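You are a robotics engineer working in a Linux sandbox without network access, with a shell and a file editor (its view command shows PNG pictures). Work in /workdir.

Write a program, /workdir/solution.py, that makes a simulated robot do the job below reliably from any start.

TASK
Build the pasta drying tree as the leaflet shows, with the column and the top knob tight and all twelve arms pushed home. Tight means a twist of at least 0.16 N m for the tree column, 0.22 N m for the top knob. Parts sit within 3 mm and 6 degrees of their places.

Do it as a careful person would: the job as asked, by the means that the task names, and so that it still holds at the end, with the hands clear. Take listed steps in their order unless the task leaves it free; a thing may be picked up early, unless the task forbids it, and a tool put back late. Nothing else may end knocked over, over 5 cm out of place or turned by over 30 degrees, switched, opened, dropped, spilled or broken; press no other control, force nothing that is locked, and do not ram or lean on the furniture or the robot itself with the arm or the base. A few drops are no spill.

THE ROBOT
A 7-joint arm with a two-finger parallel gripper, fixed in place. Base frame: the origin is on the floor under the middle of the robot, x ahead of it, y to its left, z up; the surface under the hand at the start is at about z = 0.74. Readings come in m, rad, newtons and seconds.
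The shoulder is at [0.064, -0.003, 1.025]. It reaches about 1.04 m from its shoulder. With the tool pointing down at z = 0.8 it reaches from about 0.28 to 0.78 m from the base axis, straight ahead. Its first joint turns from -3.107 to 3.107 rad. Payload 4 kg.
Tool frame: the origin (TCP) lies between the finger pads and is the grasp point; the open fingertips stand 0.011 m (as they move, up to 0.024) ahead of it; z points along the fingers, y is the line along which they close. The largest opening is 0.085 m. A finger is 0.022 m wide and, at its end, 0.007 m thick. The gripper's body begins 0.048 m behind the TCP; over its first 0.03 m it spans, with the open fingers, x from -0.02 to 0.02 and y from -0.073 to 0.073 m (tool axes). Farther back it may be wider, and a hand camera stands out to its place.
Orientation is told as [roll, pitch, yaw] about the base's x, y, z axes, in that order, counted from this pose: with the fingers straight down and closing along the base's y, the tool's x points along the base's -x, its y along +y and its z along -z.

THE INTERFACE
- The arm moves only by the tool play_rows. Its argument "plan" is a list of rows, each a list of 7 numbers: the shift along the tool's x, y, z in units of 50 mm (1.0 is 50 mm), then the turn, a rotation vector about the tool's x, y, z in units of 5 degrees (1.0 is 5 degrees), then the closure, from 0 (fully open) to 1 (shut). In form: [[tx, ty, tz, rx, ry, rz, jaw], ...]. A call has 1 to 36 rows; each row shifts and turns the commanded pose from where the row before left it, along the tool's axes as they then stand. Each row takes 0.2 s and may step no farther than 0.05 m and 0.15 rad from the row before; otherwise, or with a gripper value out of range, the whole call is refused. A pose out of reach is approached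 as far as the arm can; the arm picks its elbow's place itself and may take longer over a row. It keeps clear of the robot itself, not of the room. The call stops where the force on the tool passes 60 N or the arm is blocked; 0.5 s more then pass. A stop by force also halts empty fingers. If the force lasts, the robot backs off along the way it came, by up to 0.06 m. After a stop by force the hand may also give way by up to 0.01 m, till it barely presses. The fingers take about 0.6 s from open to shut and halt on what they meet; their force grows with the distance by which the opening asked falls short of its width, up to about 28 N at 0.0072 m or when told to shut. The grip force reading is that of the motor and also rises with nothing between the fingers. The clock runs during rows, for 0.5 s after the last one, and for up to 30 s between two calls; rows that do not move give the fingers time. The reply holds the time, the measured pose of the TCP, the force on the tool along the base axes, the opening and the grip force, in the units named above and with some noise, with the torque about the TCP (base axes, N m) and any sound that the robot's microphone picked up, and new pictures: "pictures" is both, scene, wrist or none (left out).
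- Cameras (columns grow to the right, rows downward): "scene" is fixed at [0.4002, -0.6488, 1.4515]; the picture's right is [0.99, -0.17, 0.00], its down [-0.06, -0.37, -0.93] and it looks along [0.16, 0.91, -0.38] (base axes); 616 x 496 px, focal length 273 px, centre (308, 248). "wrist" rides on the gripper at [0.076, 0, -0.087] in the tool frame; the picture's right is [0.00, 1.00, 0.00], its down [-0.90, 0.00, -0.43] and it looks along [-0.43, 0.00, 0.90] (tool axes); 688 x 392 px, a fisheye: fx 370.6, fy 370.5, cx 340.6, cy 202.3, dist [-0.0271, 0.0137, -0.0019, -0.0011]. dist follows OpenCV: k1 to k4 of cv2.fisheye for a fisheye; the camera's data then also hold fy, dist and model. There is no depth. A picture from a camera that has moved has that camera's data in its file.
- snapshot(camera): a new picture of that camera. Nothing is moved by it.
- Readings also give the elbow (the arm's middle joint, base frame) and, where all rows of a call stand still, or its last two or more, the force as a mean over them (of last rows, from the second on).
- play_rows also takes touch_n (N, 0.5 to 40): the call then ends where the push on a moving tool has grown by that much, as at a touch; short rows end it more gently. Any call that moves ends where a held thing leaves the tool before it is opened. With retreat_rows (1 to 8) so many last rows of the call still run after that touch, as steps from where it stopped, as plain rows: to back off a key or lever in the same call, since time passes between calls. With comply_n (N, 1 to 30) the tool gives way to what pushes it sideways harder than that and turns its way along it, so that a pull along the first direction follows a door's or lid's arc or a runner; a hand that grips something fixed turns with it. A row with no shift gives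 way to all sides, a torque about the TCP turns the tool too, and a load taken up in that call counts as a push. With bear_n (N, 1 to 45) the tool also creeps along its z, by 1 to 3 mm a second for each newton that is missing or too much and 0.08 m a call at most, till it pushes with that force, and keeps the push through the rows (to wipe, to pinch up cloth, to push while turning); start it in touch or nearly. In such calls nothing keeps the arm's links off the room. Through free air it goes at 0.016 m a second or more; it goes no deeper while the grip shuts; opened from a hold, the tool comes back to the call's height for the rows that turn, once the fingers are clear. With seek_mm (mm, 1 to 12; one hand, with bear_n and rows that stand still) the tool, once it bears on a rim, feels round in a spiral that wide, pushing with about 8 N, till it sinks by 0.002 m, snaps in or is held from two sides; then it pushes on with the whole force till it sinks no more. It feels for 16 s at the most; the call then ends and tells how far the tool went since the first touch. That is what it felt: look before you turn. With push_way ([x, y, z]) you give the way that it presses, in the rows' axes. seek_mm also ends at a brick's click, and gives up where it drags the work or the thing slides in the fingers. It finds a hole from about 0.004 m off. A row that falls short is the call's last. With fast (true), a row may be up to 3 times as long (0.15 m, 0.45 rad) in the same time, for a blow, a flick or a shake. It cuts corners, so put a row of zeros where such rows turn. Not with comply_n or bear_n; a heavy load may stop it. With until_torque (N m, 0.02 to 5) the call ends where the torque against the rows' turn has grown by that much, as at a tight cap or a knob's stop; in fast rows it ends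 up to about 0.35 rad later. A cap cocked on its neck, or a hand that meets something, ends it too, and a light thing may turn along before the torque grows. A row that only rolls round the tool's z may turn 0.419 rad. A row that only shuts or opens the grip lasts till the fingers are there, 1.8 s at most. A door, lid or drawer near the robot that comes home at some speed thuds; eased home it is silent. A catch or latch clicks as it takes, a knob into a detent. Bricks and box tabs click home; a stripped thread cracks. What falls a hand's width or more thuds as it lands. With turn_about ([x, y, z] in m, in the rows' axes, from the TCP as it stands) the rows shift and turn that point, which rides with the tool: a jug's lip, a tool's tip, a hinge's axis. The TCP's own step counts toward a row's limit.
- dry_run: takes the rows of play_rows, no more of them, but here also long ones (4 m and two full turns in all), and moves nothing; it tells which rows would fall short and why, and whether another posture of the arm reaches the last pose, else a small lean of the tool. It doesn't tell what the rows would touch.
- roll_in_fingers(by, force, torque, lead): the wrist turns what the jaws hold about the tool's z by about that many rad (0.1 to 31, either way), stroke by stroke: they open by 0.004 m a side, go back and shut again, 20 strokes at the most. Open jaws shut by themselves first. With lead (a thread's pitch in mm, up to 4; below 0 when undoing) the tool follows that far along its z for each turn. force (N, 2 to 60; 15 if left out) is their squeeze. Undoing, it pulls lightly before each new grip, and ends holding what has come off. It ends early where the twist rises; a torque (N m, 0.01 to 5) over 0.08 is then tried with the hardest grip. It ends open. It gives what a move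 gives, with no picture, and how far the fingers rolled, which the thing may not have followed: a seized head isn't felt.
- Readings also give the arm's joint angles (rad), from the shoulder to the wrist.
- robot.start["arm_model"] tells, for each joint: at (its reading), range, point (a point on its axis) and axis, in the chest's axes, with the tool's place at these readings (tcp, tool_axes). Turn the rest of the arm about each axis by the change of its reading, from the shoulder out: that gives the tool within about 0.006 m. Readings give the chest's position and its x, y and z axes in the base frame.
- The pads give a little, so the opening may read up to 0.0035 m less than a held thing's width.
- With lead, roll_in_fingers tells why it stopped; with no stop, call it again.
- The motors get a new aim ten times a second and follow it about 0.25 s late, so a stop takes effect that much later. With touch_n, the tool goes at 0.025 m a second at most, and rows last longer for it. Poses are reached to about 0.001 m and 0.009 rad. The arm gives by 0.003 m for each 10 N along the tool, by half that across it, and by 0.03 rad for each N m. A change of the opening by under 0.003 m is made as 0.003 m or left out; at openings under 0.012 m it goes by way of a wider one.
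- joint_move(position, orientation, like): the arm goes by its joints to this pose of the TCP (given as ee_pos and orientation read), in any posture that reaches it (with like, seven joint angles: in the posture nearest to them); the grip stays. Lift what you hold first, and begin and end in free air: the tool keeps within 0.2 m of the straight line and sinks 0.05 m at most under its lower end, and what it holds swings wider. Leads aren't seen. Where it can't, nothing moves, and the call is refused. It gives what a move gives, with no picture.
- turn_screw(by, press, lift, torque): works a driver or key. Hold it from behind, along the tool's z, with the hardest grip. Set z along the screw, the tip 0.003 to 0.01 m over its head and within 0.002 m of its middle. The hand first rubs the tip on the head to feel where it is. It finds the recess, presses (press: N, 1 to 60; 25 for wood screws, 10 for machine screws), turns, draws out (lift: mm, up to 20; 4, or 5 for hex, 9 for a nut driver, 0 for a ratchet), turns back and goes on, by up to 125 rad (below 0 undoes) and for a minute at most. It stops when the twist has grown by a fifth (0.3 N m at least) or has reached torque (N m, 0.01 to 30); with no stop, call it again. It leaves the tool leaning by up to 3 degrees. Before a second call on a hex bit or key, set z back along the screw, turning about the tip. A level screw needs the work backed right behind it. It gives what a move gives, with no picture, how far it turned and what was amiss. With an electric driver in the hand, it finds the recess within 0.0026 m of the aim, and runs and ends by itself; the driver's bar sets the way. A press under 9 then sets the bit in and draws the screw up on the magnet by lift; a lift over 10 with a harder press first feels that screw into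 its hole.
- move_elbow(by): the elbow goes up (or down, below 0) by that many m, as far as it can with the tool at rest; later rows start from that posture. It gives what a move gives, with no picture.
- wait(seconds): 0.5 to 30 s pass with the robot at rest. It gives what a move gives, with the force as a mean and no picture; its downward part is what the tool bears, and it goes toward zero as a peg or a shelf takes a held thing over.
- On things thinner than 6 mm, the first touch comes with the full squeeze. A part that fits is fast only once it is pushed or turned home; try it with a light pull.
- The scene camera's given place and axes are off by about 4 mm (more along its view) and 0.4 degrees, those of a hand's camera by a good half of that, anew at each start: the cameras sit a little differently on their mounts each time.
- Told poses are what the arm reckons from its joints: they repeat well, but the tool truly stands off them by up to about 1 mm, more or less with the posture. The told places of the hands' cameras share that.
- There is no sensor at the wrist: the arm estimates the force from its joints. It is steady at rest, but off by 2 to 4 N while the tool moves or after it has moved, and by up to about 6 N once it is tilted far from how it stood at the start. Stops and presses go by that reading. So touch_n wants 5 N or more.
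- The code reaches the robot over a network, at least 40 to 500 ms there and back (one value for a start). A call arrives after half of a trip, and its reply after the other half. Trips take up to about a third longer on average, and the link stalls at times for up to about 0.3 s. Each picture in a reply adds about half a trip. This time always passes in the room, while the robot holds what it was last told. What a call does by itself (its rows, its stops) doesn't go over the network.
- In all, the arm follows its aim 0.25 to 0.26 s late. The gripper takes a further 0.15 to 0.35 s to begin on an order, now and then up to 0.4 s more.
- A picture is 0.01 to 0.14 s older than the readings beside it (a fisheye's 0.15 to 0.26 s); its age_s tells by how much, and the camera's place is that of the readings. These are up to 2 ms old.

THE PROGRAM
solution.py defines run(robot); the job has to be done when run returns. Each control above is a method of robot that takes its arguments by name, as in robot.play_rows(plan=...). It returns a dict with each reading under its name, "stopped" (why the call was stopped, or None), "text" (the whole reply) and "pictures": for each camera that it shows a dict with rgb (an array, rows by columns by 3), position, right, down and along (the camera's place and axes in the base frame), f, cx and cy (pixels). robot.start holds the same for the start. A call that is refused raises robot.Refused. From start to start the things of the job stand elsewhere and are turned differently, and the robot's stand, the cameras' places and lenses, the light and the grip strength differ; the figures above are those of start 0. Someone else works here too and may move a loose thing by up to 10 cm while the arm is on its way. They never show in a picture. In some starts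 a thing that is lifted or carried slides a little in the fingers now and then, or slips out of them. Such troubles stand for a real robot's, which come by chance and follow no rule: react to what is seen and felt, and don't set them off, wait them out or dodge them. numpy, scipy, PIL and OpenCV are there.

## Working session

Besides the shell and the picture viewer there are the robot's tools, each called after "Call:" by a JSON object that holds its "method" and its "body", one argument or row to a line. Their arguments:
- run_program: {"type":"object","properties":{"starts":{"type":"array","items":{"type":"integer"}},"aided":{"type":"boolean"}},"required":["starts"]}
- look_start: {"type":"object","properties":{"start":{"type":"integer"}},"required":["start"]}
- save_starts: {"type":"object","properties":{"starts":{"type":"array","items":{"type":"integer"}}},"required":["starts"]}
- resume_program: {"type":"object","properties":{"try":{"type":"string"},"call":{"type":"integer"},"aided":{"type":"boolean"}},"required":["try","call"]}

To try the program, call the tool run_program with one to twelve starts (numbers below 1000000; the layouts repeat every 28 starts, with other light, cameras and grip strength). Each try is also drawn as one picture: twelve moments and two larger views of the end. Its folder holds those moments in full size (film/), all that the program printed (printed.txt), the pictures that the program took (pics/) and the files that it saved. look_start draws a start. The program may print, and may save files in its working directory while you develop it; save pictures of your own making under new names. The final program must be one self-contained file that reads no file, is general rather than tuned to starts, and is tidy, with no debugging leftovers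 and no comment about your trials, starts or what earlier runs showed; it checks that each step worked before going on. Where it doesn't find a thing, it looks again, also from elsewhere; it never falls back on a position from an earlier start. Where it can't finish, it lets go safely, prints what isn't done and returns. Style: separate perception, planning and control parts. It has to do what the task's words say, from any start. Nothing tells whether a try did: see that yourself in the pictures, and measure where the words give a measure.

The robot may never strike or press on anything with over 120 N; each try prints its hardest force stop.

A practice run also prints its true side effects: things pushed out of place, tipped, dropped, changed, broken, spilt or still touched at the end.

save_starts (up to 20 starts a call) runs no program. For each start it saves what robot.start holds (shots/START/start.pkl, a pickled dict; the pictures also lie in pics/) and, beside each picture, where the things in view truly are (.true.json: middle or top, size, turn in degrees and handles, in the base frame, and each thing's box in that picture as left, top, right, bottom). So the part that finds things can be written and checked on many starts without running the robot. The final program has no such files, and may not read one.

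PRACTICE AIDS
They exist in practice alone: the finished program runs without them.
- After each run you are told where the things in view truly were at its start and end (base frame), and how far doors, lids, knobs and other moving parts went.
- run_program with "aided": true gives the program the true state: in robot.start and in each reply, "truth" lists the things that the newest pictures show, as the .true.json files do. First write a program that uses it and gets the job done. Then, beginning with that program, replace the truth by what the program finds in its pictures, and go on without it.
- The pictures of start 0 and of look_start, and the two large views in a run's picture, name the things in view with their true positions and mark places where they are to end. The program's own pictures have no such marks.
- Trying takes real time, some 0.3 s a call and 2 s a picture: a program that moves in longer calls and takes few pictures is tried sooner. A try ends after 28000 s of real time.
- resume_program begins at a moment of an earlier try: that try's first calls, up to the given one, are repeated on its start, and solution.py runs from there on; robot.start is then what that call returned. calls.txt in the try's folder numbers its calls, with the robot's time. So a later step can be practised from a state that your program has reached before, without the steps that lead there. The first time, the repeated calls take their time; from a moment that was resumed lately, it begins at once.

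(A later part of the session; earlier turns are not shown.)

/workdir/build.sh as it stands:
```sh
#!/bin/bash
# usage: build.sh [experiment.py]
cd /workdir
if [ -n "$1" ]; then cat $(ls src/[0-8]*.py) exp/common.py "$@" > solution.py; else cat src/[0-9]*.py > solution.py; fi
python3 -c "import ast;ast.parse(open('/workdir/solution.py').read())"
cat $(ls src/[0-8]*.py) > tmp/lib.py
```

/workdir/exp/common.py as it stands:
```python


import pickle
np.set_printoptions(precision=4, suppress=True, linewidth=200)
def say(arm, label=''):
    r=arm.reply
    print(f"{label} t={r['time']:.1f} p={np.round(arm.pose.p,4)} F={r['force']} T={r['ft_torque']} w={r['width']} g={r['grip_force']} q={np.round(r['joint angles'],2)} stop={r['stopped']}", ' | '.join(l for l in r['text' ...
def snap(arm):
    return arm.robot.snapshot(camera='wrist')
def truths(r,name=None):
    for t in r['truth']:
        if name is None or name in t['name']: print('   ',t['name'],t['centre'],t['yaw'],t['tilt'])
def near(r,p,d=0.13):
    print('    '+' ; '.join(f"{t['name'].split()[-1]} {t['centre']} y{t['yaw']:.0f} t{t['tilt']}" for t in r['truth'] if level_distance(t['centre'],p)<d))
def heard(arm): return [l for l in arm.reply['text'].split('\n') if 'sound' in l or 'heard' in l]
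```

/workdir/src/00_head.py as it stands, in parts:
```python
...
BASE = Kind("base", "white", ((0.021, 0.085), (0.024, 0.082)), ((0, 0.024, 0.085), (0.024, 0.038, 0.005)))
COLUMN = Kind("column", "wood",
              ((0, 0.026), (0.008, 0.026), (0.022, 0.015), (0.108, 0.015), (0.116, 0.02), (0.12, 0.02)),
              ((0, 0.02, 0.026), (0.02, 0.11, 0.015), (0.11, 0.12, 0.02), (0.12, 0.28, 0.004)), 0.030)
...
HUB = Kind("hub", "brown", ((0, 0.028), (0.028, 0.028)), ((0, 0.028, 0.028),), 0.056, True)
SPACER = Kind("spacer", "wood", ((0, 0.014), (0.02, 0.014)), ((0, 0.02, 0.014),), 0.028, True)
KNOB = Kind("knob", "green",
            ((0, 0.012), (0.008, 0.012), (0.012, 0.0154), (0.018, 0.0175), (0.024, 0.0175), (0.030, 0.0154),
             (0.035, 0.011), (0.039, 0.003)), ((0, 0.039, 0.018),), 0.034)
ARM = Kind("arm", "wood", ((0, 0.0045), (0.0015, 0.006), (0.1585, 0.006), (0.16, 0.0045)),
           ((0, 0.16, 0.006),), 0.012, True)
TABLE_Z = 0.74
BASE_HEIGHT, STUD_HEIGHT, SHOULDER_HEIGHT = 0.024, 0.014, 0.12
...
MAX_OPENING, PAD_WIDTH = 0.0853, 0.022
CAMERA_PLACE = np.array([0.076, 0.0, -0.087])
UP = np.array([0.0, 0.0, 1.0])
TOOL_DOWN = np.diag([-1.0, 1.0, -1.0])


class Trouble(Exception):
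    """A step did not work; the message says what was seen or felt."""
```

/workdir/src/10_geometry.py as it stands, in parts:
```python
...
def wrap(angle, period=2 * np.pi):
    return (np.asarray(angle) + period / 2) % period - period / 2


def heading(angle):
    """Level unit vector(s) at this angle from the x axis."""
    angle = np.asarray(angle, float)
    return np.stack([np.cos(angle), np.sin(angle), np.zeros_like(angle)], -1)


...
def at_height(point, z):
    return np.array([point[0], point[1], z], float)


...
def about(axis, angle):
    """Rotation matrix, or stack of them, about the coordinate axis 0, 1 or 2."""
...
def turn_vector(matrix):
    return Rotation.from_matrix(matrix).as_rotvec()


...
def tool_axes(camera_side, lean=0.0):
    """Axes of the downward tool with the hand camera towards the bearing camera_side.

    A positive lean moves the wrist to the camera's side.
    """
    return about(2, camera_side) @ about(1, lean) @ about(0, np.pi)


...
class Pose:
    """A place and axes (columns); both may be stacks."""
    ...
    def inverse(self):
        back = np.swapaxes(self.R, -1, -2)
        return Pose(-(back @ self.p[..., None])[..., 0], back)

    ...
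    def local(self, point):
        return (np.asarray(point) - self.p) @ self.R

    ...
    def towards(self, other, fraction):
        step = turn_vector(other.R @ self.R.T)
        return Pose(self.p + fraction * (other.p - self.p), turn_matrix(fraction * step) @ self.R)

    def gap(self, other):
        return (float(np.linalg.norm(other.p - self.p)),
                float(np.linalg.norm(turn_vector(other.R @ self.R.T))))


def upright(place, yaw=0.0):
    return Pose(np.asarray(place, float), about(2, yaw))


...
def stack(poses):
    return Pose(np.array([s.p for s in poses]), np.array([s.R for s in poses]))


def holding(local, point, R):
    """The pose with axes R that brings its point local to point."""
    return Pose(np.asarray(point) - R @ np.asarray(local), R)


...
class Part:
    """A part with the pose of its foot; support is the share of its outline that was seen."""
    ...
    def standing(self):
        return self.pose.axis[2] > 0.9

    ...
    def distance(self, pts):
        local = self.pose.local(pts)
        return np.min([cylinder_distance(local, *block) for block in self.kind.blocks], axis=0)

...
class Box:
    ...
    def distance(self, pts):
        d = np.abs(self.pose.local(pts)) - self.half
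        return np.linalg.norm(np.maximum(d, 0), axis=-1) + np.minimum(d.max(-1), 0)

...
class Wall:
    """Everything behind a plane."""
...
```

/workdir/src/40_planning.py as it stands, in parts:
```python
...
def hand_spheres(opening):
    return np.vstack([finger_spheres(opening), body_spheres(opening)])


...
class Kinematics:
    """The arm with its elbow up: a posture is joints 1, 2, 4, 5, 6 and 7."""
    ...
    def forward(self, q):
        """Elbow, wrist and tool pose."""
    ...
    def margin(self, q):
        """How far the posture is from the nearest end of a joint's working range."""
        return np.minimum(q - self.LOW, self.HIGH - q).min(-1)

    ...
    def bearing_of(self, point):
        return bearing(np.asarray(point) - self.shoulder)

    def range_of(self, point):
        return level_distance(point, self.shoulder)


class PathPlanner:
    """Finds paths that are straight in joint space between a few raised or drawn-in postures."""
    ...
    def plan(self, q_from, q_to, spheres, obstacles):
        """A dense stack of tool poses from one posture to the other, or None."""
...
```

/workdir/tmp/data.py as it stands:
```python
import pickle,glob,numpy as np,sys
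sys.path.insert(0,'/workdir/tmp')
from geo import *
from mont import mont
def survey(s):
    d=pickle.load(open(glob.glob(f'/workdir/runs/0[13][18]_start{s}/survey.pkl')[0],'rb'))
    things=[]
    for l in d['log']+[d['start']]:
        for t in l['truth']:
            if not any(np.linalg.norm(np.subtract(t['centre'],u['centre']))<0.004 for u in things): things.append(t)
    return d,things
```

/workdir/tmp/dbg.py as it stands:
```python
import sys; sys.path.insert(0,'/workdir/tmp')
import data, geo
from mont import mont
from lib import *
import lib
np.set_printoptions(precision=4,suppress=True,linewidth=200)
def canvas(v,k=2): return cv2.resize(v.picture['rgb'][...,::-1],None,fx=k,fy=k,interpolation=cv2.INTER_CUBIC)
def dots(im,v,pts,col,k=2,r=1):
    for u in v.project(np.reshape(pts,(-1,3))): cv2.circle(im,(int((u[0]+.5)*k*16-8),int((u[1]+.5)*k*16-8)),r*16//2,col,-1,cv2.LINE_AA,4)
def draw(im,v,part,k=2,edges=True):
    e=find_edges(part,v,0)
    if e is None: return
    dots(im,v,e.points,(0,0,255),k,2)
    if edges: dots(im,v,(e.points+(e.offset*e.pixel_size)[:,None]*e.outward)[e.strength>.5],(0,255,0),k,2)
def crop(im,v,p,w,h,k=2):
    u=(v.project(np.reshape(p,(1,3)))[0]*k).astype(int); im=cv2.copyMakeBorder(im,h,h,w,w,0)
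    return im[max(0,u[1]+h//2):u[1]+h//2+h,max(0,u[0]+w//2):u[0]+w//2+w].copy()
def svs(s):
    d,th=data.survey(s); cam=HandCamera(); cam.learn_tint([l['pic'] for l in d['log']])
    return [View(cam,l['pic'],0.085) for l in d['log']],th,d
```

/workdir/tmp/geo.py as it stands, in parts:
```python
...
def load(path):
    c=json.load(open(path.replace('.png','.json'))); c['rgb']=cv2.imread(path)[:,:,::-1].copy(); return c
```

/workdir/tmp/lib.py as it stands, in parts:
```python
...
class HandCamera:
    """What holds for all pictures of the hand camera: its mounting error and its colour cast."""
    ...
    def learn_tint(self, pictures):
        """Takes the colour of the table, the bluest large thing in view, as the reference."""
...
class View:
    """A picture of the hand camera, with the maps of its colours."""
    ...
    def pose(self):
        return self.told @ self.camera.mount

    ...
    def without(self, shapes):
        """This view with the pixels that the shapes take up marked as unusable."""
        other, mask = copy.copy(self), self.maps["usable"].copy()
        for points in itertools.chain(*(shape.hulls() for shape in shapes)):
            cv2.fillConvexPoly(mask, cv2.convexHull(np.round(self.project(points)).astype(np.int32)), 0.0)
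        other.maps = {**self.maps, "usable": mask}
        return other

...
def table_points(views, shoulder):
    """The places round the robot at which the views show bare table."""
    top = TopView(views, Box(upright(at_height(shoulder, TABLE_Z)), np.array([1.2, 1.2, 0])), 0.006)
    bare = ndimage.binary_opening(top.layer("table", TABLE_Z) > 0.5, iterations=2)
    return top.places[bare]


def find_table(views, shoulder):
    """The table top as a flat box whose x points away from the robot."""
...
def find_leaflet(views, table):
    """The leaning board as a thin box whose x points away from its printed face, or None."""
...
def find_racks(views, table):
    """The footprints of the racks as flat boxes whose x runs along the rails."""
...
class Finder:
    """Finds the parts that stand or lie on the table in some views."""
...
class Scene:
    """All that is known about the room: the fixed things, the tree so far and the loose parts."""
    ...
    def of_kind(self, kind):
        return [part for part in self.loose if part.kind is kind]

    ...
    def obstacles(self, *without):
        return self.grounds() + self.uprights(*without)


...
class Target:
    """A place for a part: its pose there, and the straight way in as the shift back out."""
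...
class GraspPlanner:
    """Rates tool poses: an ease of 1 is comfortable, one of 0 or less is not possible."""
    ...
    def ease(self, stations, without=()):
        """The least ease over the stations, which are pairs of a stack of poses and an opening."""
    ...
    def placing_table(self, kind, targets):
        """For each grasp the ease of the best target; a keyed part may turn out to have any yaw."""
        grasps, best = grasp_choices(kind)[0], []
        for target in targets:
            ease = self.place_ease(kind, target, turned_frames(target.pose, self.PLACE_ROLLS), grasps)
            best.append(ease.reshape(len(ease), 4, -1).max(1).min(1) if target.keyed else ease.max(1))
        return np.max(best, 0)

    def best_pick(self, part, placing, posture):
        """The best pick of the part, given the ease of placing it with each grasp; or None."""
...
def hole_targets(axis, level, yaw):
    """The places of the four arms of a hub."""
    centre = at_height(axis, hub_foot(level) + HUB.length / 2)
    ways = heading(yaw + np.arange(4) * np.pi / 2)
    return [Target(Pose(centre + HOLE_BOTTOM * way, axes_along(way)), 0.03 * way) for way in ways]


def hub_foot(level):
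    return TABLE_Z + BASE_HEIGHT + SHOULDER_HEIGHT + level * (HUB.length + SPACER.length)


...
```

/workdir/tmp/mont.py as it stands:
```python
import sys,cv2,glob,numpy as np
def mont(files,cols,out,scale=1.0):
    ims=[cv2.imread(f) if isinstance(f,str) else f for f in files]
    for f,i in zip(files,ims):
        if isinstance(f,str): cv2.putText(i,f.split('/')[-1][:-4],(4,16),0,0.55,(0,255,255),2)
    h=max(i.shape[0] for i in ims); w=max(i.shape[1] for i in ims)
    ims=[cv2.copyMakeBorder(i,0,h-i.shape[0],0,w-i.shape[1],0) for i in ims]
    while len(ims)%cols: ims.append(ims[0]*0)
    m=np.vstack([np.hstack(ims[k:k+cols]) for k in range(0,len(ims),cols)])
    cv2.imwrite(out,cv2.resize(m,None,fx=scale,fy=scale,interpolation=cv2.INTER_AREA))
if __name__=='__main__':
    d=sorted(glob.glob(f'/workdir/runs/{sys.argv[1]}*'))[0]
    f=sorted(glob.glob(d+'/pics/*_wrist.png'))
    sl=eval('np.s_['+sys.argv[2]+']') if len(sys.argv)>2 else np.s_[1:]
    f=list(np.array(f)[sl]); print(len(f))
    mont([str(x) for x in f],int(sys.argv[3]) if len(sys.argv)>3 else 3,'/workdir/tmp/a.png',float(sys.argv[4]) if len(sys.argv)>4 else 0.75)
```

```bash
cd /workdir && cat exp/e20.py exp/e19.py exp/e16.py exp/e13.py exp/e10.py exp/e9.py
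```

```text
def run(robot):
    arm=Arm(robot)
    obst=[Floor(0.745),Capsule(np.array([0.9,0.2,0.9]),np.array([0.7,0.45,0.9]),0.06),Cylinder(np.array([0.538,0.464,0.74]),0.02,0.28)]
    hub=np.array([0.243,0.311,0.754]); side=np.radians(185)
    R=tool_axes(side,0.785); g=Pose(hub+0.014*UP+0.0*heading(side),R)
    arm.travel(g.shifted(0.06*UP),obst,opening=0.085); arm.move(g); arm.grip(0); local=arm.pose.local(hub)
    arm.move(g.shifted(0.08*UP))
    side=np.radians(46); R=tool_axes(side,-0.786); c=np.array([0.713,0.1595,0.7887])
    arm.travel(holding(local,c+0.05*UP,R),obst)
    arm.move(holding(local,c+0.003*UP,R)); arm.move(holding(local,c-0.003*UP,R),step=0.002,touch_n=5); arm.grip(0.066); arm.move(arm.aim.shifted(0.08*UP),step=0.01)
    r=robot.snapshot(camera='scene'); near(r,c,0.04); snap(arm)
    c=np.array([t['centre'] for t in r['truth'] if level_distance(t['centre'],c)<0.04][0])
    d=np.array([0.59,0.312,0.746]); a=np.radians(69); R=tool_axes(a)
    g=d+0.0*heading(a)+0.020*UP
    arm.travel(Pose(g+0.06*UP,R),obst,opening=0.035)
    arm.move(Pose(g,R)); arm.grip(0); tip=arm.pose.local(d-0.08*heading(a)); print(tip)
    arm.move(Pose(g+0.1*UP,R))
    R=tool_axes(np.radians(80),-np.pi/2)
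    arm.travel(holding(tip,c+0.06*UP,R),obst); snap(arm)
    r=robot.snapshot(camera='scene'); near(r,c,0.04); c=np.array([t['centre'] for t in r['truth'] if 'hub' in t['name'] and level_distance(t['centre'],c)<0.04][0])
    def go(s,off,step=0.002):
        p=holding(tip,c+s*1e-3*UP+off,R)
        arm.play(arm.line(arm.aim,p,step)+[p]*3)
        t=arm.pose.world(tip)-c
        print(f"s={s:.0f} tip {t*1e3} F {arm.force}", heard(arm)); return t[2]
    for d in [(0,0),(0,2),(2,0),(-2,0),(0,-2),(2,2),(-2,-2),(2,-2),(-2,2)]:
        off=np.array([*d,0])*1e-3
        go(33,off,0.01)
        if go(22,off)<0.024: break
        go(33,off,0.01)
    for s in (12,8,4,0,-4,-8,-12): go(s,off); near(robot.snapshot(camera='scene'),c,0.04)
    go(30,off); near(robot.snapshot(camera='scene'),c,0.04)
def run(robot):
    arm=Arm(robot); arm.closure=1
    rod=np.array([0.4402,0.2854,0.764]); tip=np.array([-0.1045,0,0.02])
    a=np.radians(-15); R=tool_axes(a); c=at_height(rod,0.898)
    obst=[Floor(0.745),Cylinder(rod,0.03,0.31),Capsule(c,c+0.17*heading(a),0.006)]
    def see():
        r=robot.snapshot(camera='scene'); print('   ',[(t['centre'],t['yaw'],t['tilt']) for t in r['truth'] if level_distance(t['centre'],rod)<0.13 and (0.87<t['centre'][2]<0.91 or 'base' in t['name'])])
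    def go(s,pic=False,step=0.002):
        arm.play(arm.line(arm.aim,holding(tip,c+s*1e-3*heading(a),R),step)+[holding(tip,c+s*1e-3*heading(a),R)]*3)
        t=arm.pose.world(tip)-c
        print(f"s={s:.0f} tip {t@heading(a)*1e3:.1f} {t@heading(a+np.pi/2)*1e3:.1f} {t[2]*1e3:.1f} F {arm.force@heading(a):.1f} {arm.force@heading(a+np.pi/2):.1f} {arm.force[2]:.1f}", heard(arm))
        if pic: see()
    arm.closure=arm.closure_for(0.03)
    d=np.array([0.581,0.037,0.746]); a=np.radians(35)
    R=tool_axes(a)
    g=d+0.025*heading(a)+0.020*UP
    arm.travel(Pose(g+0.06*UP,R),obst,opening=0.035)
    arm.move(Pose(g,R)); arm.grip(0); tip=arm.pose.local(d-0.08*heading(a)); print(tip)
    arm.move(Pose(g+0.1*UP,R))
    a=np.radians(75); R=tool_axes(a)
    arm.travel(holding(tip,c+0.05*heading(a),R),obst,load=rod_spheres(tip,tip+[0.16,0,0],0.006))
    go(32); go(20); go(10,True); go(2,True); go(10); go(16,True); go(2); go(9); arm.grip(0.03); see()
def run(robot):
    arm=Arm(robot); arm.closure=arm.closure_for(0.05)
    rod=np.array([0.4405,0.2862,0.764])
    obst=[Floor(0.745),Cylinder(rod,0.02,0.31),Cylinder(rod,0.03,0.26)]
    arm.move(arm.aim.shifted(0.07*UP)); snap(arm); arm.raise_elbow()
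    d=np.array([0.59,0.312,0.746]); a=np.radians(69)
    R=tool_axes(a)
    g=d+0.025*heading(a)+0.020*UP
    arm.travel(Pose(g+0.06*UP,R),obst,opening=0.035)
    arm.move(Pose(g,R)); arm.grip(0); tip=arm.pose.local(d-0.08*heading(a)); print(tip)
    arm.move(Pose(g+0.1*UP,R))
    a=np.radians(-22); R=tool_axes(a)
    c=at_height(rod,0.994)
    arm.travel(holding(tip,c+0.05*heading(a),R),obst,load=rod_spheres(tip,tip+[0.16,0,0],0.006)); say(arm,'front')
    def go(s,pic=False):
        arm.play(arm.line(arm.aim,holding(tip,c+s*1e-3*heading(a),R),0.002)+[holding(tip,c+s*1e-3*heading(a),R)]*3)
        t=arm.pose.world(tip)-c
        print(f"s={s:.0f} tip {t@heading(a)*1e3:.1f} {t@heading(a+np.pi/2)*1e3:.1f} {t[2]*1e3:.1f} F {arm.force@heading(a):.1f} {arm.force@heading(a+np.pi/2):.1f} {arm.force[2]:.1f}", heard(arm))
        if pic:
            r=robot.snapshot(camera='scene'); r['truth']=[t for t in r['truth'] if t['centre'][2]>0.98 and 'spacer' not in t['name'] or 'base' in t['name']]; near(r,rod)
    go(32,True); go(26); go(22); go(18,True); go(16); go(14); go(12,True); go(10); go(8); go(6,True); go(10); go(12); go(14); go(16,True); go(20,True)
def run(robot):
    arm=Arm(robot); arm.closure=1.0
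    rod=np.array([0.4370,0.2906,0.764])
    obst=[Floor(0.745),Cylinder(rod,0.02,0.28),Cylinder(rod,0.03,0.22)]
    z=0.98
    items=[('hub',(0.081,0.687),180,67,75),('sp',(0.805,-0.027),-125,0,None)]
    for kind,xy,side,yaw,want in items:
        lean=0.75; h=0.028 if kind=='hub' else 0.02
        side=np.radians(side); R=tool_axes(side,lean)
        foot=np.array([*xy,0.74]); g=Pose(foot+0.0265*UP+0.005*heading(side),R); local=g.local(foot)
        if kind=='hub': local=arm.pose.local(foot+0.06*UP)
        else:
            arm.travel(g.shifted(0.06*UP),obst,opening=0.08 if kind=='hub' else 0.05)
            arm.move(g); arm.grip(0); say(arm,kind+' grip'); local=arm.pose.local(foot)
            arm.move(g.shifted(0.06*UP)); snap(arm)
        goal=np.radians(160) if side>0 else np.radians(-60)
        if want is not None: goal=goal+wrap(side+np.radians(want-yaw)-goal,np.pi/2)
        R=tool_axes(goal,lean)
        arm.travel(holding(local,at_height(rod,1.07),R),obst,load=np.array([[0,0,0.005,0.035]])); snap(arm)
        for d in [(0,0),(0,2),(2,0),(-2,0),(0,-2),(2,2),(-2,-2),(2,-2),(-2,2)]:
            p=rod+np.array([*d,0])*1e-3
            arm.move(holding(local,at_height(p,1.049),R))
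            if not arm.move(holding(local,at_height(p,1.03),R),step=0.003,touch_n=6): break
            print('miss',d)
            arm.move(holding(local,at_height(p,1.049),R))
        arm.move(holding(local,at_height(rod,z+0.002),R),step=0.01)
        arm.grip(0.075 if kind=='hub' else 0.045); snap(arm)
        arm.move(arm.aim.shifted(0.06*heading(goal)+0.02*UP)); near(snap(arm),rod,0.05)
        z+=h
        obst=[Floor(0.745),Cylinder(rod,0.02,0.28),Cylinder(rod,0.03,z-0.764)]
    knob=np.array([0.6735,0.005,0.765])
    R=tool_axes(np.radians(-100),0.9)
    arm.travel(holding(CAMERA_PLACE,knob+0.13*heading(np.radians(-100))+0.035*UP,R),obst,opening=0.085); snap(arm)
    R=tool_axes(np.radians(-60))
    arm.travel(Pose(knob+0.07*UP,R),obst,opening=0.06); snap(arm)
def run(robot):
    arm=Arm(robot); arm.closure=arm.closure_for(0.075)
    rod=np.array([0.4370,0.2903,0.764])
    for k in range(6):
        robot.wait(seconds=4); near(snap(arm),rod,0.05)
    obst=[Floor(0.745),Cylinder(rod,0.02,0.28),Cylinder(rod,0.03,0.15)]
    z=0.912
    items=[('sp',(0.328,0.202),-70,0,None)]
    def see(l):
        print(l,end=' '); near(robot.snapshot(camera='scene'),rod,0.05)
    for kind,xy,side,yaw,want in items:
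        lean=0.75; h=0.028 if kind=='hub' else 0.02
        side=np.radians(side); R=tool_axes(side,lean)
        foot=np.array([*xy,0.74]); g=Pose(foot+0.0265*UP+0.005*heading(side),R); local=g.local(foot)
        arm.travel(g.shifted(0.06*UP),obst,opening=0.08 if kind=='hub' else 0.05); see('travel')
        arm.move(g); arm.grip(0); local=arm.pose.local(foot); see('grip')
        arm.move(g.shifted(0.06*UP))
        goal=np.radians(130) if side>0 else np.radians(-52)
        R=tool_axes(goal,lean)
        arm.travel(holding(local,at_height(rod,1.07),R),obst,load=np.array([[0,0,0.005,0.035]])); see('over')
        for d in [(0,0),(2,0),(-2,0),(0,2),(0,-2),(2,2),(-2,-2),(2,-2),(-2,2)]:
            p=rod+np.array([*d,0])*1e-3
            arm.move(holding(local,at_height(p,1.049),R))
            if not arm.move(holding(local,at_height(p,1.03),R),step=0.003,touch_n=6): break
            print('miss',d)
            arm.move(holding(local,at_height(p,1.049),R))
        see('on')
        if z+0.008<1.03: arm.move(holding(local,at_height(rod,z+0.008),R),step=0.02)
        see('low')
        arm.move(holding(local,at_height(rod,z-0.006),R),step=0.003,touch_n=8); see('seat')
        arm.grip(0.075 if kind=='hub' else 0.045); see('open')
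def run(robot):
    arm=Arm(robot); arm.closure=arm.closure_for(0.04)
    rod=np.array([0.4370,0.2903,0.764])
    obst=[Floor(0.745),Cylinder(rod,0.02,0.28)]
    b=bearing(arm.pose.R[:,0])
    arm.move(arm.aim.shifted(0.07*heading(b)+0.03*UP))
    z=0.884
    items=[('hub',(0.243,0.311),140,-175+90*0,15),('sp',(0.328,0.202),-70,0,None),('hub',(0.112,0.498),175,165,45),('sp',(0.596,-0.042),-100,0,None),('hub',(0.081,0.689),180,69,75),('sp',(0.805,-0.027),-125,0,None)]
    for kind,xy,side,yaw,want in items:
        lean=0.75; h=0.028 if kind=='hub' else 0.02
        side=np.radians(side); R=tool_axes(side,lean)
        foot=np.array([*xy,0.74]); g=Pose(foot+0.0265*UP+0.005*heading(side),R); local=g.local(foot)
        arm.travel(g.shifted(0.06*UP),obst,opening=0.08 if kind=='hub' else 0.05)
        arm.move(g); arm.grip(0); say(arm,kind+' grip'); local=arm.pose.local(foot)
        arm.move(g.shifted(0.06*UP)); snap(arm)
        goal=np.radians(130) if side>0 else np.radians(-52)
        if want is not None: goal=goal+wrap(side+np.radians(want-yaw)-goal,np.pi/2)
        R=tool_axes(goal,lean)
        arm.travel(holding(local,at_height(rod,1.07),R),obst,load=np.array([[0,0,0.005,0.035]])); snap(arm)
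        for d in [(0,0),(2,0),(-2,0),(0,2),(0,-2),(2,2),(-2,-2),(2,-2),(-2,2)]:
            p=rod+np.array([*d,0])*1e-3
            arm.move(holding(local,at_height(p,1.049),R))
            if not arm.move(holding(local,at_height(p,1.03),R),step=0.003,touch_n=6): break
            print('miss',d)
            arm.move(holding(local,at_height(p,1.049),R))
        if z+0.008<1.03: arm.move(holding(local,at_height(rod,z+0.008),R),step=0.02)
        arm.move(holding(local,at_height(rod,z-0.006),R),step=0.003,touch_n=8); print('seat',arm.pose.world(local),arm.reply['stopped'] is not None)
        arm.grip(0.075 if kind=='hub' else 0.045); snap(arm)
        arm.move(arm.aim.shifted(0.06*heading(goal)+0.02*UP)); near(snap(arm),rod,0.05)
        z+=h
        obst=[Floor(0.745),Cylinder(rod,0.02,0.28),Cylinder(rod,0.03,z-0.764)]
    knob=np.array([0.6735,0.005,0.765])
    R=tool_axes(np.radians(-90),0.9)
    arm.travel(holding(CAMERA_PLACE,knob+0.13*heading(np.radians(-90))+0.035*UP,R),obst,opening=0.085); snap(arm)
    R=tool_axes(np.radians(-60))
    arm.travel(Pose(knob+0.07*UP,R),obst,opening=0.06); snap(arm)
```

```bash
cd /workdir && ./build.sh && cat >> tmp/dbg.py <<'E'
import pickle
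KINDS={k.name:k for k in (BASE,COLUMN,HUB,SPACER,KNOB,ARM)}
def scene(s):
    sc,parts=pickle.load(open(f'/workdir/tmp/scene{s}.pkl','rb'))
    for p in parts: p.kind=KINDS[p.kind.name]
    sc.base=[p for p in parts if p.kind is BASE][0]
    sc.loose=[p for p in parts if p.kind is not BASE and (p.kind is not SPACER or p.support>0.6)]
    return sc,Kinematics(data.survey(s)[0]['start'])
def tree(sc):
    ax=sc.base.pose.p
    sc.mounted=[Part(COLUMN,upright(at_height(ax,TABLE_Z+BASE_HEIGHT)))]
    for l in range(3):
        sc.mounted+=[Part(HUB,upright(at_height(ax,hub_foot(l)))),Part(SPACER,upright(at_height(ax,hub_foot(l)+HUB.length)))]
    sc.mounted+=[Part(KNOB,upright(at_height(ax,hub_foot(3))))]
    sc.loose=sc.of_kind(ARM)
E
cat > tmp/t_feas.py <<'E'
import sys,time; sys.path.insert(0,'/workdir/tmp')
from dbg import *
for s in eval(sys.argv[1]):
    sc,kin=scene(s); tree(sc); gp=GraspPlanner(kin,sc); t0=time.time()
    ax=sc.base.pose.p; b=kin.bearing_of(ax)
    print(s,'range',round(kin.range_of(ax),2),'leaflet gap',np.round(sc.leaflet.distance(at_height(ax,0.9)),3))
    for l in (0,2):
        row=''
        for a in np.radians(np.arange(0,360,15)):
            t=hole_targets(ax,l,b+a)[0]
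            e=gp.placing_table(ARM,[t])
            row+=f" {max(0,e.max())*9.9:.0f}/{(e>0.3).sum():<3d}" 
        print(row)
    print(time.time()-t0)
E
python3 tmp/t_feas.py "range(14)"
```

```text
0 range 0.48 leaflet gap 0.342
 10/136 10/154 10/176 10/214 10/223 10/200 10/185 10/204 10/219 10/231 10/238 10/238 10/193 10/238 10/238 10/231 10/219 10/204 10/185 10/200 10/223 10/214 10/176 10/154
 10/129 10/144 10/166 10/205 10/213 10/217 10/228 10/244 10/241 10/252 10/255 10/243 10/209 10/243 10/255 10/252 10/241 10/244 10/228 10/217 10/213 10/205 10/166 10/144
7.525958776473999
1 range 0.51 leaflet gap 0.198
 10/120 10/136 10/157 10/202 10/219 10/182 10/188 10/207 10/231 10/237 10/238 10/238 10/203 10/238 10/238 10/237 10/231 10/207 10/188 10/182 10/219 10/189 10/127 10/126
 10/114 10/127 10/166 10/190 10/210 10/219 10/228 10/244 10/244 10/232 10/252 10/240 10/204 10/240 10/252 10/232 10/244 10/244 10/228 10/219 10/210 10/190 10/166 10/127
7.815151929855347
2 range 0.31 leaflet gap 0.396
 10/210 10/222 10/238 10/238 10/238 10/238 10/238 10/238 10/238 10/238 10/238 10/230 10/124 10/230 10/238 10/238 10/238 10/238 10/238 10/238 10/238 10/238 10/238 10/222
 10/192 10/199 10/225 10/255 10/255 10/242 10/219 10/219 10/219 10/236 10/255 10/255 10/174 10/255 10/255 10/236 10/219 10/219 10/219 10/242 10/255 10/255 10/225 10/199
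8.436988830566406
3 range 0.49 leaflet gap 0.293
 10/134 10/148 10/172 10/211 10/218 10/197 10/185 10/194 10/222 10/231 10/238 10/238 10/194 10/238 10/238 10/231 10/222 10/194 10/185 10/197 10/218 10/211 10/172 10/148
 10/126 10/140 10/165 10/204 10/214 10/218 10/228 10/244 10/241 10/249 10/255 10/242 10/204 10/242 10/255 10/249 10/241 10/244 10/228 10/218 10/214 10/204 10/165 10/140
7.939305067062378
4 range 0.52 leaflet gap 0.275
 10/112 10/129 10/155 10/199 10/221 10/182 10/188 10/208 10/231 10/237 10/238 10/238 10/206 10/238 10/238 10/237 10/231 10/208 10/188 10/182 10/221 10/199 10/155 10/129
 10/110 10/126 10/164 10/191 10/210 10/219 10/228 10/244 10/244 10/232 10/252 10/240 10/202 10/240 10/252 10/232 10/244 10/244 10/228 10/219 10/210 10/191 10/164 10/126
6.340818166732788
5 range 0.39 leaflet gap 0.338
 10/178 10/188 10/214 10/235 10/235 10/210 10/198 10/193 10/195 10/222 10/238 10/238 10/164 10/238 10/238 10/222 10/195 10/193 10/198 10/210 10/235 10/235 10/214 10/188
 10/160 10/180 10/199 10/229 10/245 10/219 10/219 10/220 10/239 10/255 10/255 10/255 10/208 10/255 10/255 10/255 10/239 10/220 10/219 10/219 10/245 10/229 10/199 10/180
10.045469760894775
6 range 0.4 leaflet gap 0.291
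 10/175 10/187 10/211 10/232 10/235 10/210 10/194 10/193 10/198 10/219 10/238 10/238 10/166 10/238 10/238 10/219 10/198 10/193 10/194 10/210 10/235 10/232 10/211 10/187
 10/159 10/177 10/195 10/228 10/237 10/219 10/219 10/219 10/245 10/255 10/255 10/254 10/205 10/254 10/255 10/255 10/245 10/219 10/219 10/219 10/237 10/228 10/195 10/177
9.015617609024048
7 range 0.47 leaflet gap 0.302
 10/138 10/160 10/178 10/217 10/227 10/200 10/186 10/205 10/214 10/228 10/238 10/238 10/191 10/238 10/238 10/228 10/214 10/205 10/186 10/200 10/227 10/217 10/178 10/160
 10/135 10/147 10/170 10/208 10/212 10/217 10/228 10/244 10/241 10/255 10/255 10/244 10/204 10/244 10/255 10/255 10/241 10/244 10/228 10/217 10/212 10/208 10/170 10/147
8.790179252624512
8 range 0.42 leaflet gap 0.239
 10/162 10/177 10/202 10/223 10/231 10/202 10/193 10/193 10/204 10/221 10/238 10/238 10/172 10/238 10/238 10/221 10/204 10/193 10/193 10/202 10/231 10/223 10/202 10/177
 10/151 10/167 10/186 10/222 10/226 10/219 10/219 10/225 10/251 10/255 10/255 10/251 10/199 10/251 10/255 10/255 10/251 10/225 10/219 10/219 10/226 10/222 10/186 10/167
9.023883819580078
9 range 0.6 leaflet gap 0.167
 10/51  10/88  10/112 10/129 10/173 10/181 10/190 10/209 10/224 10/233 10/236 10/230 10/208 10/230 10/236 10/233 10/224 10/209 10/190 10/181 10/173 10/129 10/104 10/61 
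 10/64  10/80  10/105 10/134 10/180 10/219 10/228 10/244 10/244 10/234 10/228 10/216 10/186 10/216 10/228 10/234 10/244 10/244 10/228 10/219 10/180 10/134 10/105 10/80 
7.027865886688232
10 range 0.49 leaflet gap 0.24
 10/130 10/146 10/170 10/211 10/217 10/197 10/185 10/191 10/222 10/234 10/238 10/238 10/194 10/238 10/238 10/234 10/222 10/191 10/185 10/197 10/214 10/189 10/152 10/143
 10/125 10/139 10/164 10/204 10/214 10/218 10/228 10/244 10/241 10/247 10/255 10/242 10/206 10/242 10/255 10/247 10/241 10/244 10/228 10/218 10/214 10/201 10/163 10/139
7.855869293212891
11 range 0.51 leaflet gap 0.293
 10/119 10/135 10/157 10/202 10/219 10/182 10/188 10/207 10/231 10/237 10/238 10/238 10/203 10/238 10/238 10/237 10/231 10/207 10/188 10/182 10/219 10/202 10/157 10/135
 10/114 10/127 10/166 10/190 10/210 10/219 10/228 10/244 10/244 10/232 10/252 10/240 10/204 10/240 10/252 10/232 10/244 10/244 10/228 10/219 10/210 10/190 10/166 10/127
8.186641693115234
12 range 0.38 leaflet gap 0.355
 10/184 10/193 10/220 10/238 10/238 10/223 10/204 10/193 10/196 10/232 10/238 10/238 10/156 10/238 10/238 10/232 10/196 10/193 10/204 10/223 10/238 10/238 10/220 10/193
 10/166 10/185 10/207 10/232 10/249 10/219 10/219 10/219 10/231 10/254 10/255 10/255 10/208 10/255 10/255 10/254 10/231 10/219 10/219 10/219 10/249 10/232 10/207 10/185
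9.85007119178772
13 range 0.44 leaflet gap 0.285
 10/154 10/169 10/190 10/226 10/229 10/205 10/191 10/195 10/208 10/223 10/238 10/238 10/184 10/238 10/238 10/223 10/208 10/195 10/191 10/205 10/229 10/226 10/190 10/169
 10/142 10/159 10/177 10/215 10/219 10/218 10/228 10/240 10/237 10/255 10/255 10/248 10/200 10/248 10/255 10/255 10/237 10/240 10/228 10/218 10/219 10/215 10/177 10/159
8.38752269744873
```

```bash
cd /workdir && cat > tmp/t_feas2.py <<'E'
import sys,time; sys.path.insert(0,'/workdir/tmp')
from dbg import *
q0=np.zeros(6)
def desc(p):
    if p is None: return 'NONE'
    return f"{p.score:.1f}"
for s in eval(sys.argv[1]):
    sc,kin=scene(s); gp=GraspPlanner(kin,sc); t0=time.time()
    ax=sc.base.pose.p; b=kin.bearing_of(ax); row=f"{s} "
    tab=gp.placing_table(COLUMN,[Target(upright(at_height(ax,0.764)),0.03*UP)])
    for p in sc.of_kind(COLUMN): row+=' col '+desc(gp.best_pick(p,tab,q0)); sc.loose.remove(p)
    sc.mounted=[Part(COLUMN,upright(at_height(ax,TABLE_Z+BASE_HEIGHT)))]
    for k in (HUB,SPACER,KNOB):
        z=hub_foot(3 if k is KNOB else 0)
        tab=gp.placing_table(k,[Target(upright(at_height(ax,z)),(1.07-z)*UP,k is HUB)])
        row+=f' | {k.name}'
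        for p in sc.of_kind(k): row+=' '+desc(gp.best_pick(p,tab,q0))
    tree(sc)
    tab=gp.placing_table(ARM,hole_targets(ax,0,b+np.pi/4)); row+=' | arms'
    for p in sc.of_kind(ARM): row+=' '+desc(gp.best_pick(p,tab,q0))
    print(row,f"{time.time()-t0:.1f}s")
E
python3 tmp/t_feas2.py "range(14)"
```

```text
0  col 1.6 | hub 1.1 1.1 1.1 | spacer 1.3 1.3 1.3 | knob 1.6 | arms 1.6 1.5 1.6 1.4 1.6 1.4 1.4 1.6 0.8 1.6 1.6 NONE 4.2s
1  col 1.6 | hub 1.1 1.1 1.1 | spacer 1.3 0.9 1.3 | knob 1.5 | arms 1.2 1.2 1.6 1.6 1.6 -0.1 1.1 1.6 1.6 1.2 1.6 NONE 3.3s
2  col 1.6 | hub 0.5 0.5 0.5 | spacer 1.3 1.3 1.3 | knob 1.1 | arms 1.5 1.5 1.4 1.5 1.5 1.5 1.5 1.5 1.5 1.6 1.6 1.6 5.2s
3  | hub 1.1 1.1 1.1 | spacer 1.3 1.3 1.3 | knob 1.3 | arms 0.7 1.6 1.5 1.6 1.6 1.6 1.6 1.6 1.5 1.6 0.5 3.9s
4  col 1.6 | hub 1.0 1.1 1.0 | spacer 1.3 1.3 1.3 | knob 1.3 | arms 1.5 1.5 1.3 1.2 1.5 1.2 1.6 1.4 1.6 1.5 1.5 0.9 NONE NONE 3.7s
5  col 1.6 | hub 1.0 1.0 1.0 | spacer 1.3 1.3 1.3 | knob 1.6 | arms 1.6 1.5 1.5 1.5 1.5 1.5 1.5 1.5 1.4 1.6 -0.5 1.5 5.6s
6  col 1.6 | hub 1.0 1.0 1.0 | spacer 1.3 1.3 1.3 | knob 1.3 | arms 1.2 1.4 1.5 1.2 1.5 1.1 1.5 1.6 1.5 1.6 1.5 4.3s
7  col 1.6 | hub 1.1 1.0 1.1 | spacer 1.3 1.3 1.3 | knob 1.6 | arms 1.5 1.3 1.5 1.5 1.4 1.5 0.9 1.4 1.6 1.6 1.5 1.5 5.8s
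8  col 1.6 | hub 1.0 1.0 1.0 | spacer 1.3 1.3 1.3 | knob 1.3 | arms 1.6 1.6 1.5 1.4 1.6 1.4 1.6 1.6 1.3 1.6 1.6 1.6 NONE 6.5s
9  col 1.6 | hub 0.9 0.9 0.9 | spacer 1.3 1.3 1.3 | knob 1.3 | arms 1.6 1.5 1.6 1.5 1.6 1.6 1.6 1.5 1.5 1.5 1.6 1.6 5.3s
10  col 1.6 | hub 1.1 1.1 1.1 | spacer 1.3 1.3 1.3 | knob 1.3 | arms 1.3 1.6 1.5 1.5 1.5 1.6 1.4 1.6 1.4 1.6 NONE 1.6 1.6 5.9s
11  col 1.6 | hub 1.1 1.0 1.1 | spacer 1.3 1.3 1.1 | knob 1.3 | arms 1.3 1.5 1.5 1.6 1.3 1.5 1.6 1.4 1.6 1.6 1.6 1.6 5.0s
12  col 1.6 | hub 0.7 0.7 0.7 | spacer 1.3 1.3 1.3 | knob 1.6 | arms 1.1 NONE 0.8 1.5 1.5 1.4 0.4 1.5 1.5 NONE 3.2s
13  col 1.6 | hub 1.0 1.0 1.0 | spacer 1.3 1.3 1.3 | knob 1.6 | arms 1.4 1.5 1.3 1.4 1.5 1.6 NONE 1.6 1.6 1.6 1.6 NONE 4.9s
```

```bash
cd /workdir && cat > src/60_control.py <<'E'
# ======================================================================================
# Control: rows for the arm and the fingers
# ======================================================================================

class Arm:
    """Turns poses and paths into rows and keeps the latest readings."""

    SHIFT_UNIT, TURN_UNIT, MAX_ROWS = 0.05, np.radians(5), 36

    def __init__(self, robot):
        self.robot = robot
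        self.kin = Kinematics(robot.start)
        self.planner = PathPlanner(self.kin)
        self.closure = 0.0
        self.read(robot.start)
        self.aim = self.pose

    def read(self, reply):
        self.reply = reply
        self.pose = Pose(np.array(reply["ee_pos"]),
                         Rotation.from_euler("xyz", reply["orientation"]).as_matrix() @ TOOL_DOWN)
        self.opening = reply["width"]
        self.force = np.array(reply["force"])
        return reply

    def posture(self):
        """The elbow-up posture for the present pose, on the winding that the wrist really has."""
        q = self.kin.inverse(self.pose)
        roll = self.reply["joint angles"][6]
        q[5] = roll + wrap(q[5] - roll)
        return q

    def play(self, poses, **options):
        """Steps the commanded pose through the poses; returns why it stopped early, or None."""
        for first in range(0, len(poses), self.MAX_ROWS):
            rows = []
            for pose in poses[first:first + self.MAX_ROWS]:
                shift = self.aim.local(pose.p) / self.SHIFT_UNIT
                turn = turn_vector(self.aim.R.T @ pose.R) / self.TURN_UNIT
                rows.append([float(v) for v in (*shift, *turn, self.closure)])
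                self.aim = pose
            reply = self.read(self.robot.play_rows(plan=rows, **options))
            shift, turn = self.aim.gap(self.pose)
            if reply["stopped"] or shift > 0.015 or turn > 0.05:
                self.aim = self.pose
                return reply["stopped"] or FELL_SHORT
        return None

    def line(self, start, goal, step=0.04, turn=0.13):
        """Poses along the straight line, at most one step apart."""
        shift, angle = start.gap(goal)
        count = int(max(1, np.ceil(shift / step), np.ceil(angle / turn)))
        return [start.towards(goal, (i + 1) / count) for i in range(count)]

    def push(self, goal, step=0.003, **options):
        """Goes straight towards a goal at which something may be in the way."""
        return self.play(self.line(self.aim, goal, step) + [goal], **options)

    def move(self, goal, step=0.02):
        """Goes straight to a goal through free air."""
        if stop := self.play(self.line(self.aim, goal, step) + [goal]):
            raise Trouble(f"a straight move was stopped: {stop}")
        self.aim = self.aim.towards(self.pose, 0.6)

    def travel(self, goal, obstacles, load=None, opening=None):
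        """Goes to the goal round the obstacles; load is spheres for a held thing."""
        spheres = hand_spheres(max(self.opening, opening or 0.0))
        if load is not None:
            spheres = np.vstack([spheres, load])
        q_goal = self.kin.inverse(goal)
        if self.kin.margin(q_goal) < -0.06:
            raise Trouble("a pose is out of reach")
        if opening is not None:
            self.closure = self.closure_for(opening)
        for _ in range(3):
            self.keep_elbow_up()
            legs = self.planner.plan(self.posture(), q_goal, spheres, obstacles)
            if legs is None:
                raise Trouble("there is no clear path to a pose")
            stop = self.play(self.paced(legs, goal))
            if stop not in (None, FELL_SHORT):
                raise Trouble(f"the arm was stopped on its way: {stop}")
            self.aim = self.aim.towards(self.pose, 0.6)
            if self.pose.gap(goal)[0] < 0.008 and stop is None:
                return
        raise Trouble("the arm fell short of a pose")

    def paced(self, legs, goal):
        """Row poses along dense legs, with a rest at each corner."""
        poses = []
        for leg in legs:
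            shifts = np.linalg.norm(np.diff(leg.p, axis=0), axis=1) / 0.04
            turns = np.linalg.norm(turn_vector(leg.R[1:] @ np.swapaxes(leg.R[:-1], 1, 2)), axis=1) / 0.13
            effort = np.r_[0, np.cumsum(np.maximum(shifts, turns))]
            for mark in np.linspace(0, effort[-1], int(np.ceil(effort[-1])) + 1)[1:]:
                index = np.interp(mark, effort, np.arange(len(effort)))
                low = min(int(index), len(effort) - 2)
                pose = leg[low].towards(leg[low + 1], index - low)
                poses += self.line(poses[-1] if poses else self.aim, pose, 0.049, 0.148)
            poses += poses[-1:]
        return poses[:-1] + self.line(poses[-1] if poses else self.aim, goal) + [goal]

    def keep_elbow_up(self):
        """Paths are planned for the elbow at its highest, but it drifts aside as the arm moves."""
        if np.linalg.norm(self.kin.forward(self.posture())[0] - self.reply["elbow"]) > 0.09:
            self.read(self.robot.move_elbow(by=0.3))
            self.aim = self.aim.towards(self.pose, 0.6)

    @staticmethod
    def closure_for(opening):
        return float(np.clip(1 - opening / MAX_OPENING, 0, 1))

    def grip(self, opening):
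        self.closure = self.closure_for(opening)
        self.play([self.aim])
        return self.opening

    def picture(self):
        """A picture of the hand camera, taken once the arm is at rest."""
        self.play([self.aim], pictures="wrist")
        return self.reply["pictures"]["wrist"]


E
python3 - <<'E'
import re
p='/workdir/src/00_head.py'; s=open(p).read()
s=s.replace('''TOOL_DOWN = np.diag([-1.0, 1.0, -1.0])
''','''TOOL_DOWN = np.diag([-1.0, 1.0, -1.0])
FELL_SHORT = "it fell short"
''')
open(p,'w').write(s)
E
cat > src/55_viewpoints.py <<'E'
def aimed_at(point, side, lean, distance, angle=0.35):
    """The tool pose that has the point so far from the hand camera, at this angle off the tool's z."""
    return holding(CAMERA_PLACE + distance * about(1, -angle) @ UP, point, tool_axes(side, lean))


E
cat > exp/calib.py <<'E'
def run(robot):
    arm=Arm(robot); kin=arm.kin; cam=HandCamera(); log=[]
    def look(tag):
        p=arm.picture(); log.append(dict(pic=p,tag=tag,truth=arm.reply['truth'],opening=arm.opening,t=arm.reply['time'],aim=(arm.aim.p,arm.aim.R),pose=(arm.pose.p,arm.pose.R),q=arm.reply['joint angles']))
        if cam.table_tint is None: cam.learn_tint([p])
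        return View(cam,p,arm.opening)
    arm.move(Pose(at_height(arm.pose.p,1.10),arm.pose.R))
    above=[Wall(1.04*UP,UP)]; a0=kin.bearing_of(arm.pose.p); step=np.radians(17); views=[]
    def station(a):
        arm.travel(holding(CAMERA_PLACE,at_height(kin.shoulder+0.52*heading(a),1.175),tool_axes(a-np.pi/2)),above)
        views.append(look('sweep'))
        b=wrap(kin.bearing_of(table_points(views[-1:],kin.shoulder))-a)
        print(round(np.degrees(a)),len(b),np.round(np.degrees(np.percentile(b,[2,98]))) if len(b) else '',arm.reply['time'])
        return b
    for i in range(9):
        b=station(a0+i*step)
        if np.sum(b>0.45)<300: break
    for i in range(1,9):
        b=station(a0-i*step)
        if np.sum(b<0.08)<100: break
    cam.learn_tint([v.picture for v in views]); views=[View(cam,v.picture,0.085) for v in views]
    tb=find_table(views,kin.shoulder); lf=find_leaflet(views,tb); sc=Scene(kin.shoulder,tb,lf,find_racks([v.without([lf]) for v in views],tb))
    f=Finder(views,sc); sc.base=f.standing(BASE)[0]; sc.loose=f.standing(COLUMN)[:1]
    gp=GraspPlanner(kin,sc); c=sc.base.middle; b=kin.bearing_of(c)
    for tier in (0.36,0.22):
        if tier<0.3 and not sc.loose: break
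        for side,lean in [(-2.4,0.0),(-1.57,0.5),(-0.8,-0.2),(0,0.0),(0.8,-0.2),(1.57,0.5),(2.4,0)][::1 if tier>0.3 else -1]:
            g=aimed_at(c,b+side,lean,tier+(0.07*abs(lean)))
            e=gp.ease([(stack([g]),MAX_OPENING)])[0]
            if e<0.6 or (not sc.loose and g.p[2]<1.06): print('skip',tier,side,e); continue
            try: arm.travel(g,sc.obstacles() if sc.loose else above)
            except Trouble as t: print('trouble',t,arm.reply['text'][-400:]); continue
            look((tier,side,lean))
    for o in (0.05,0.02,0.0): arm.grip(o); look(('grip',o))
    pickle.dump(dict(start=robot.start,log=log),open('survey.pkl','wb'))
E
./build.sh exp/calib.py
```

```text
(no output)
```

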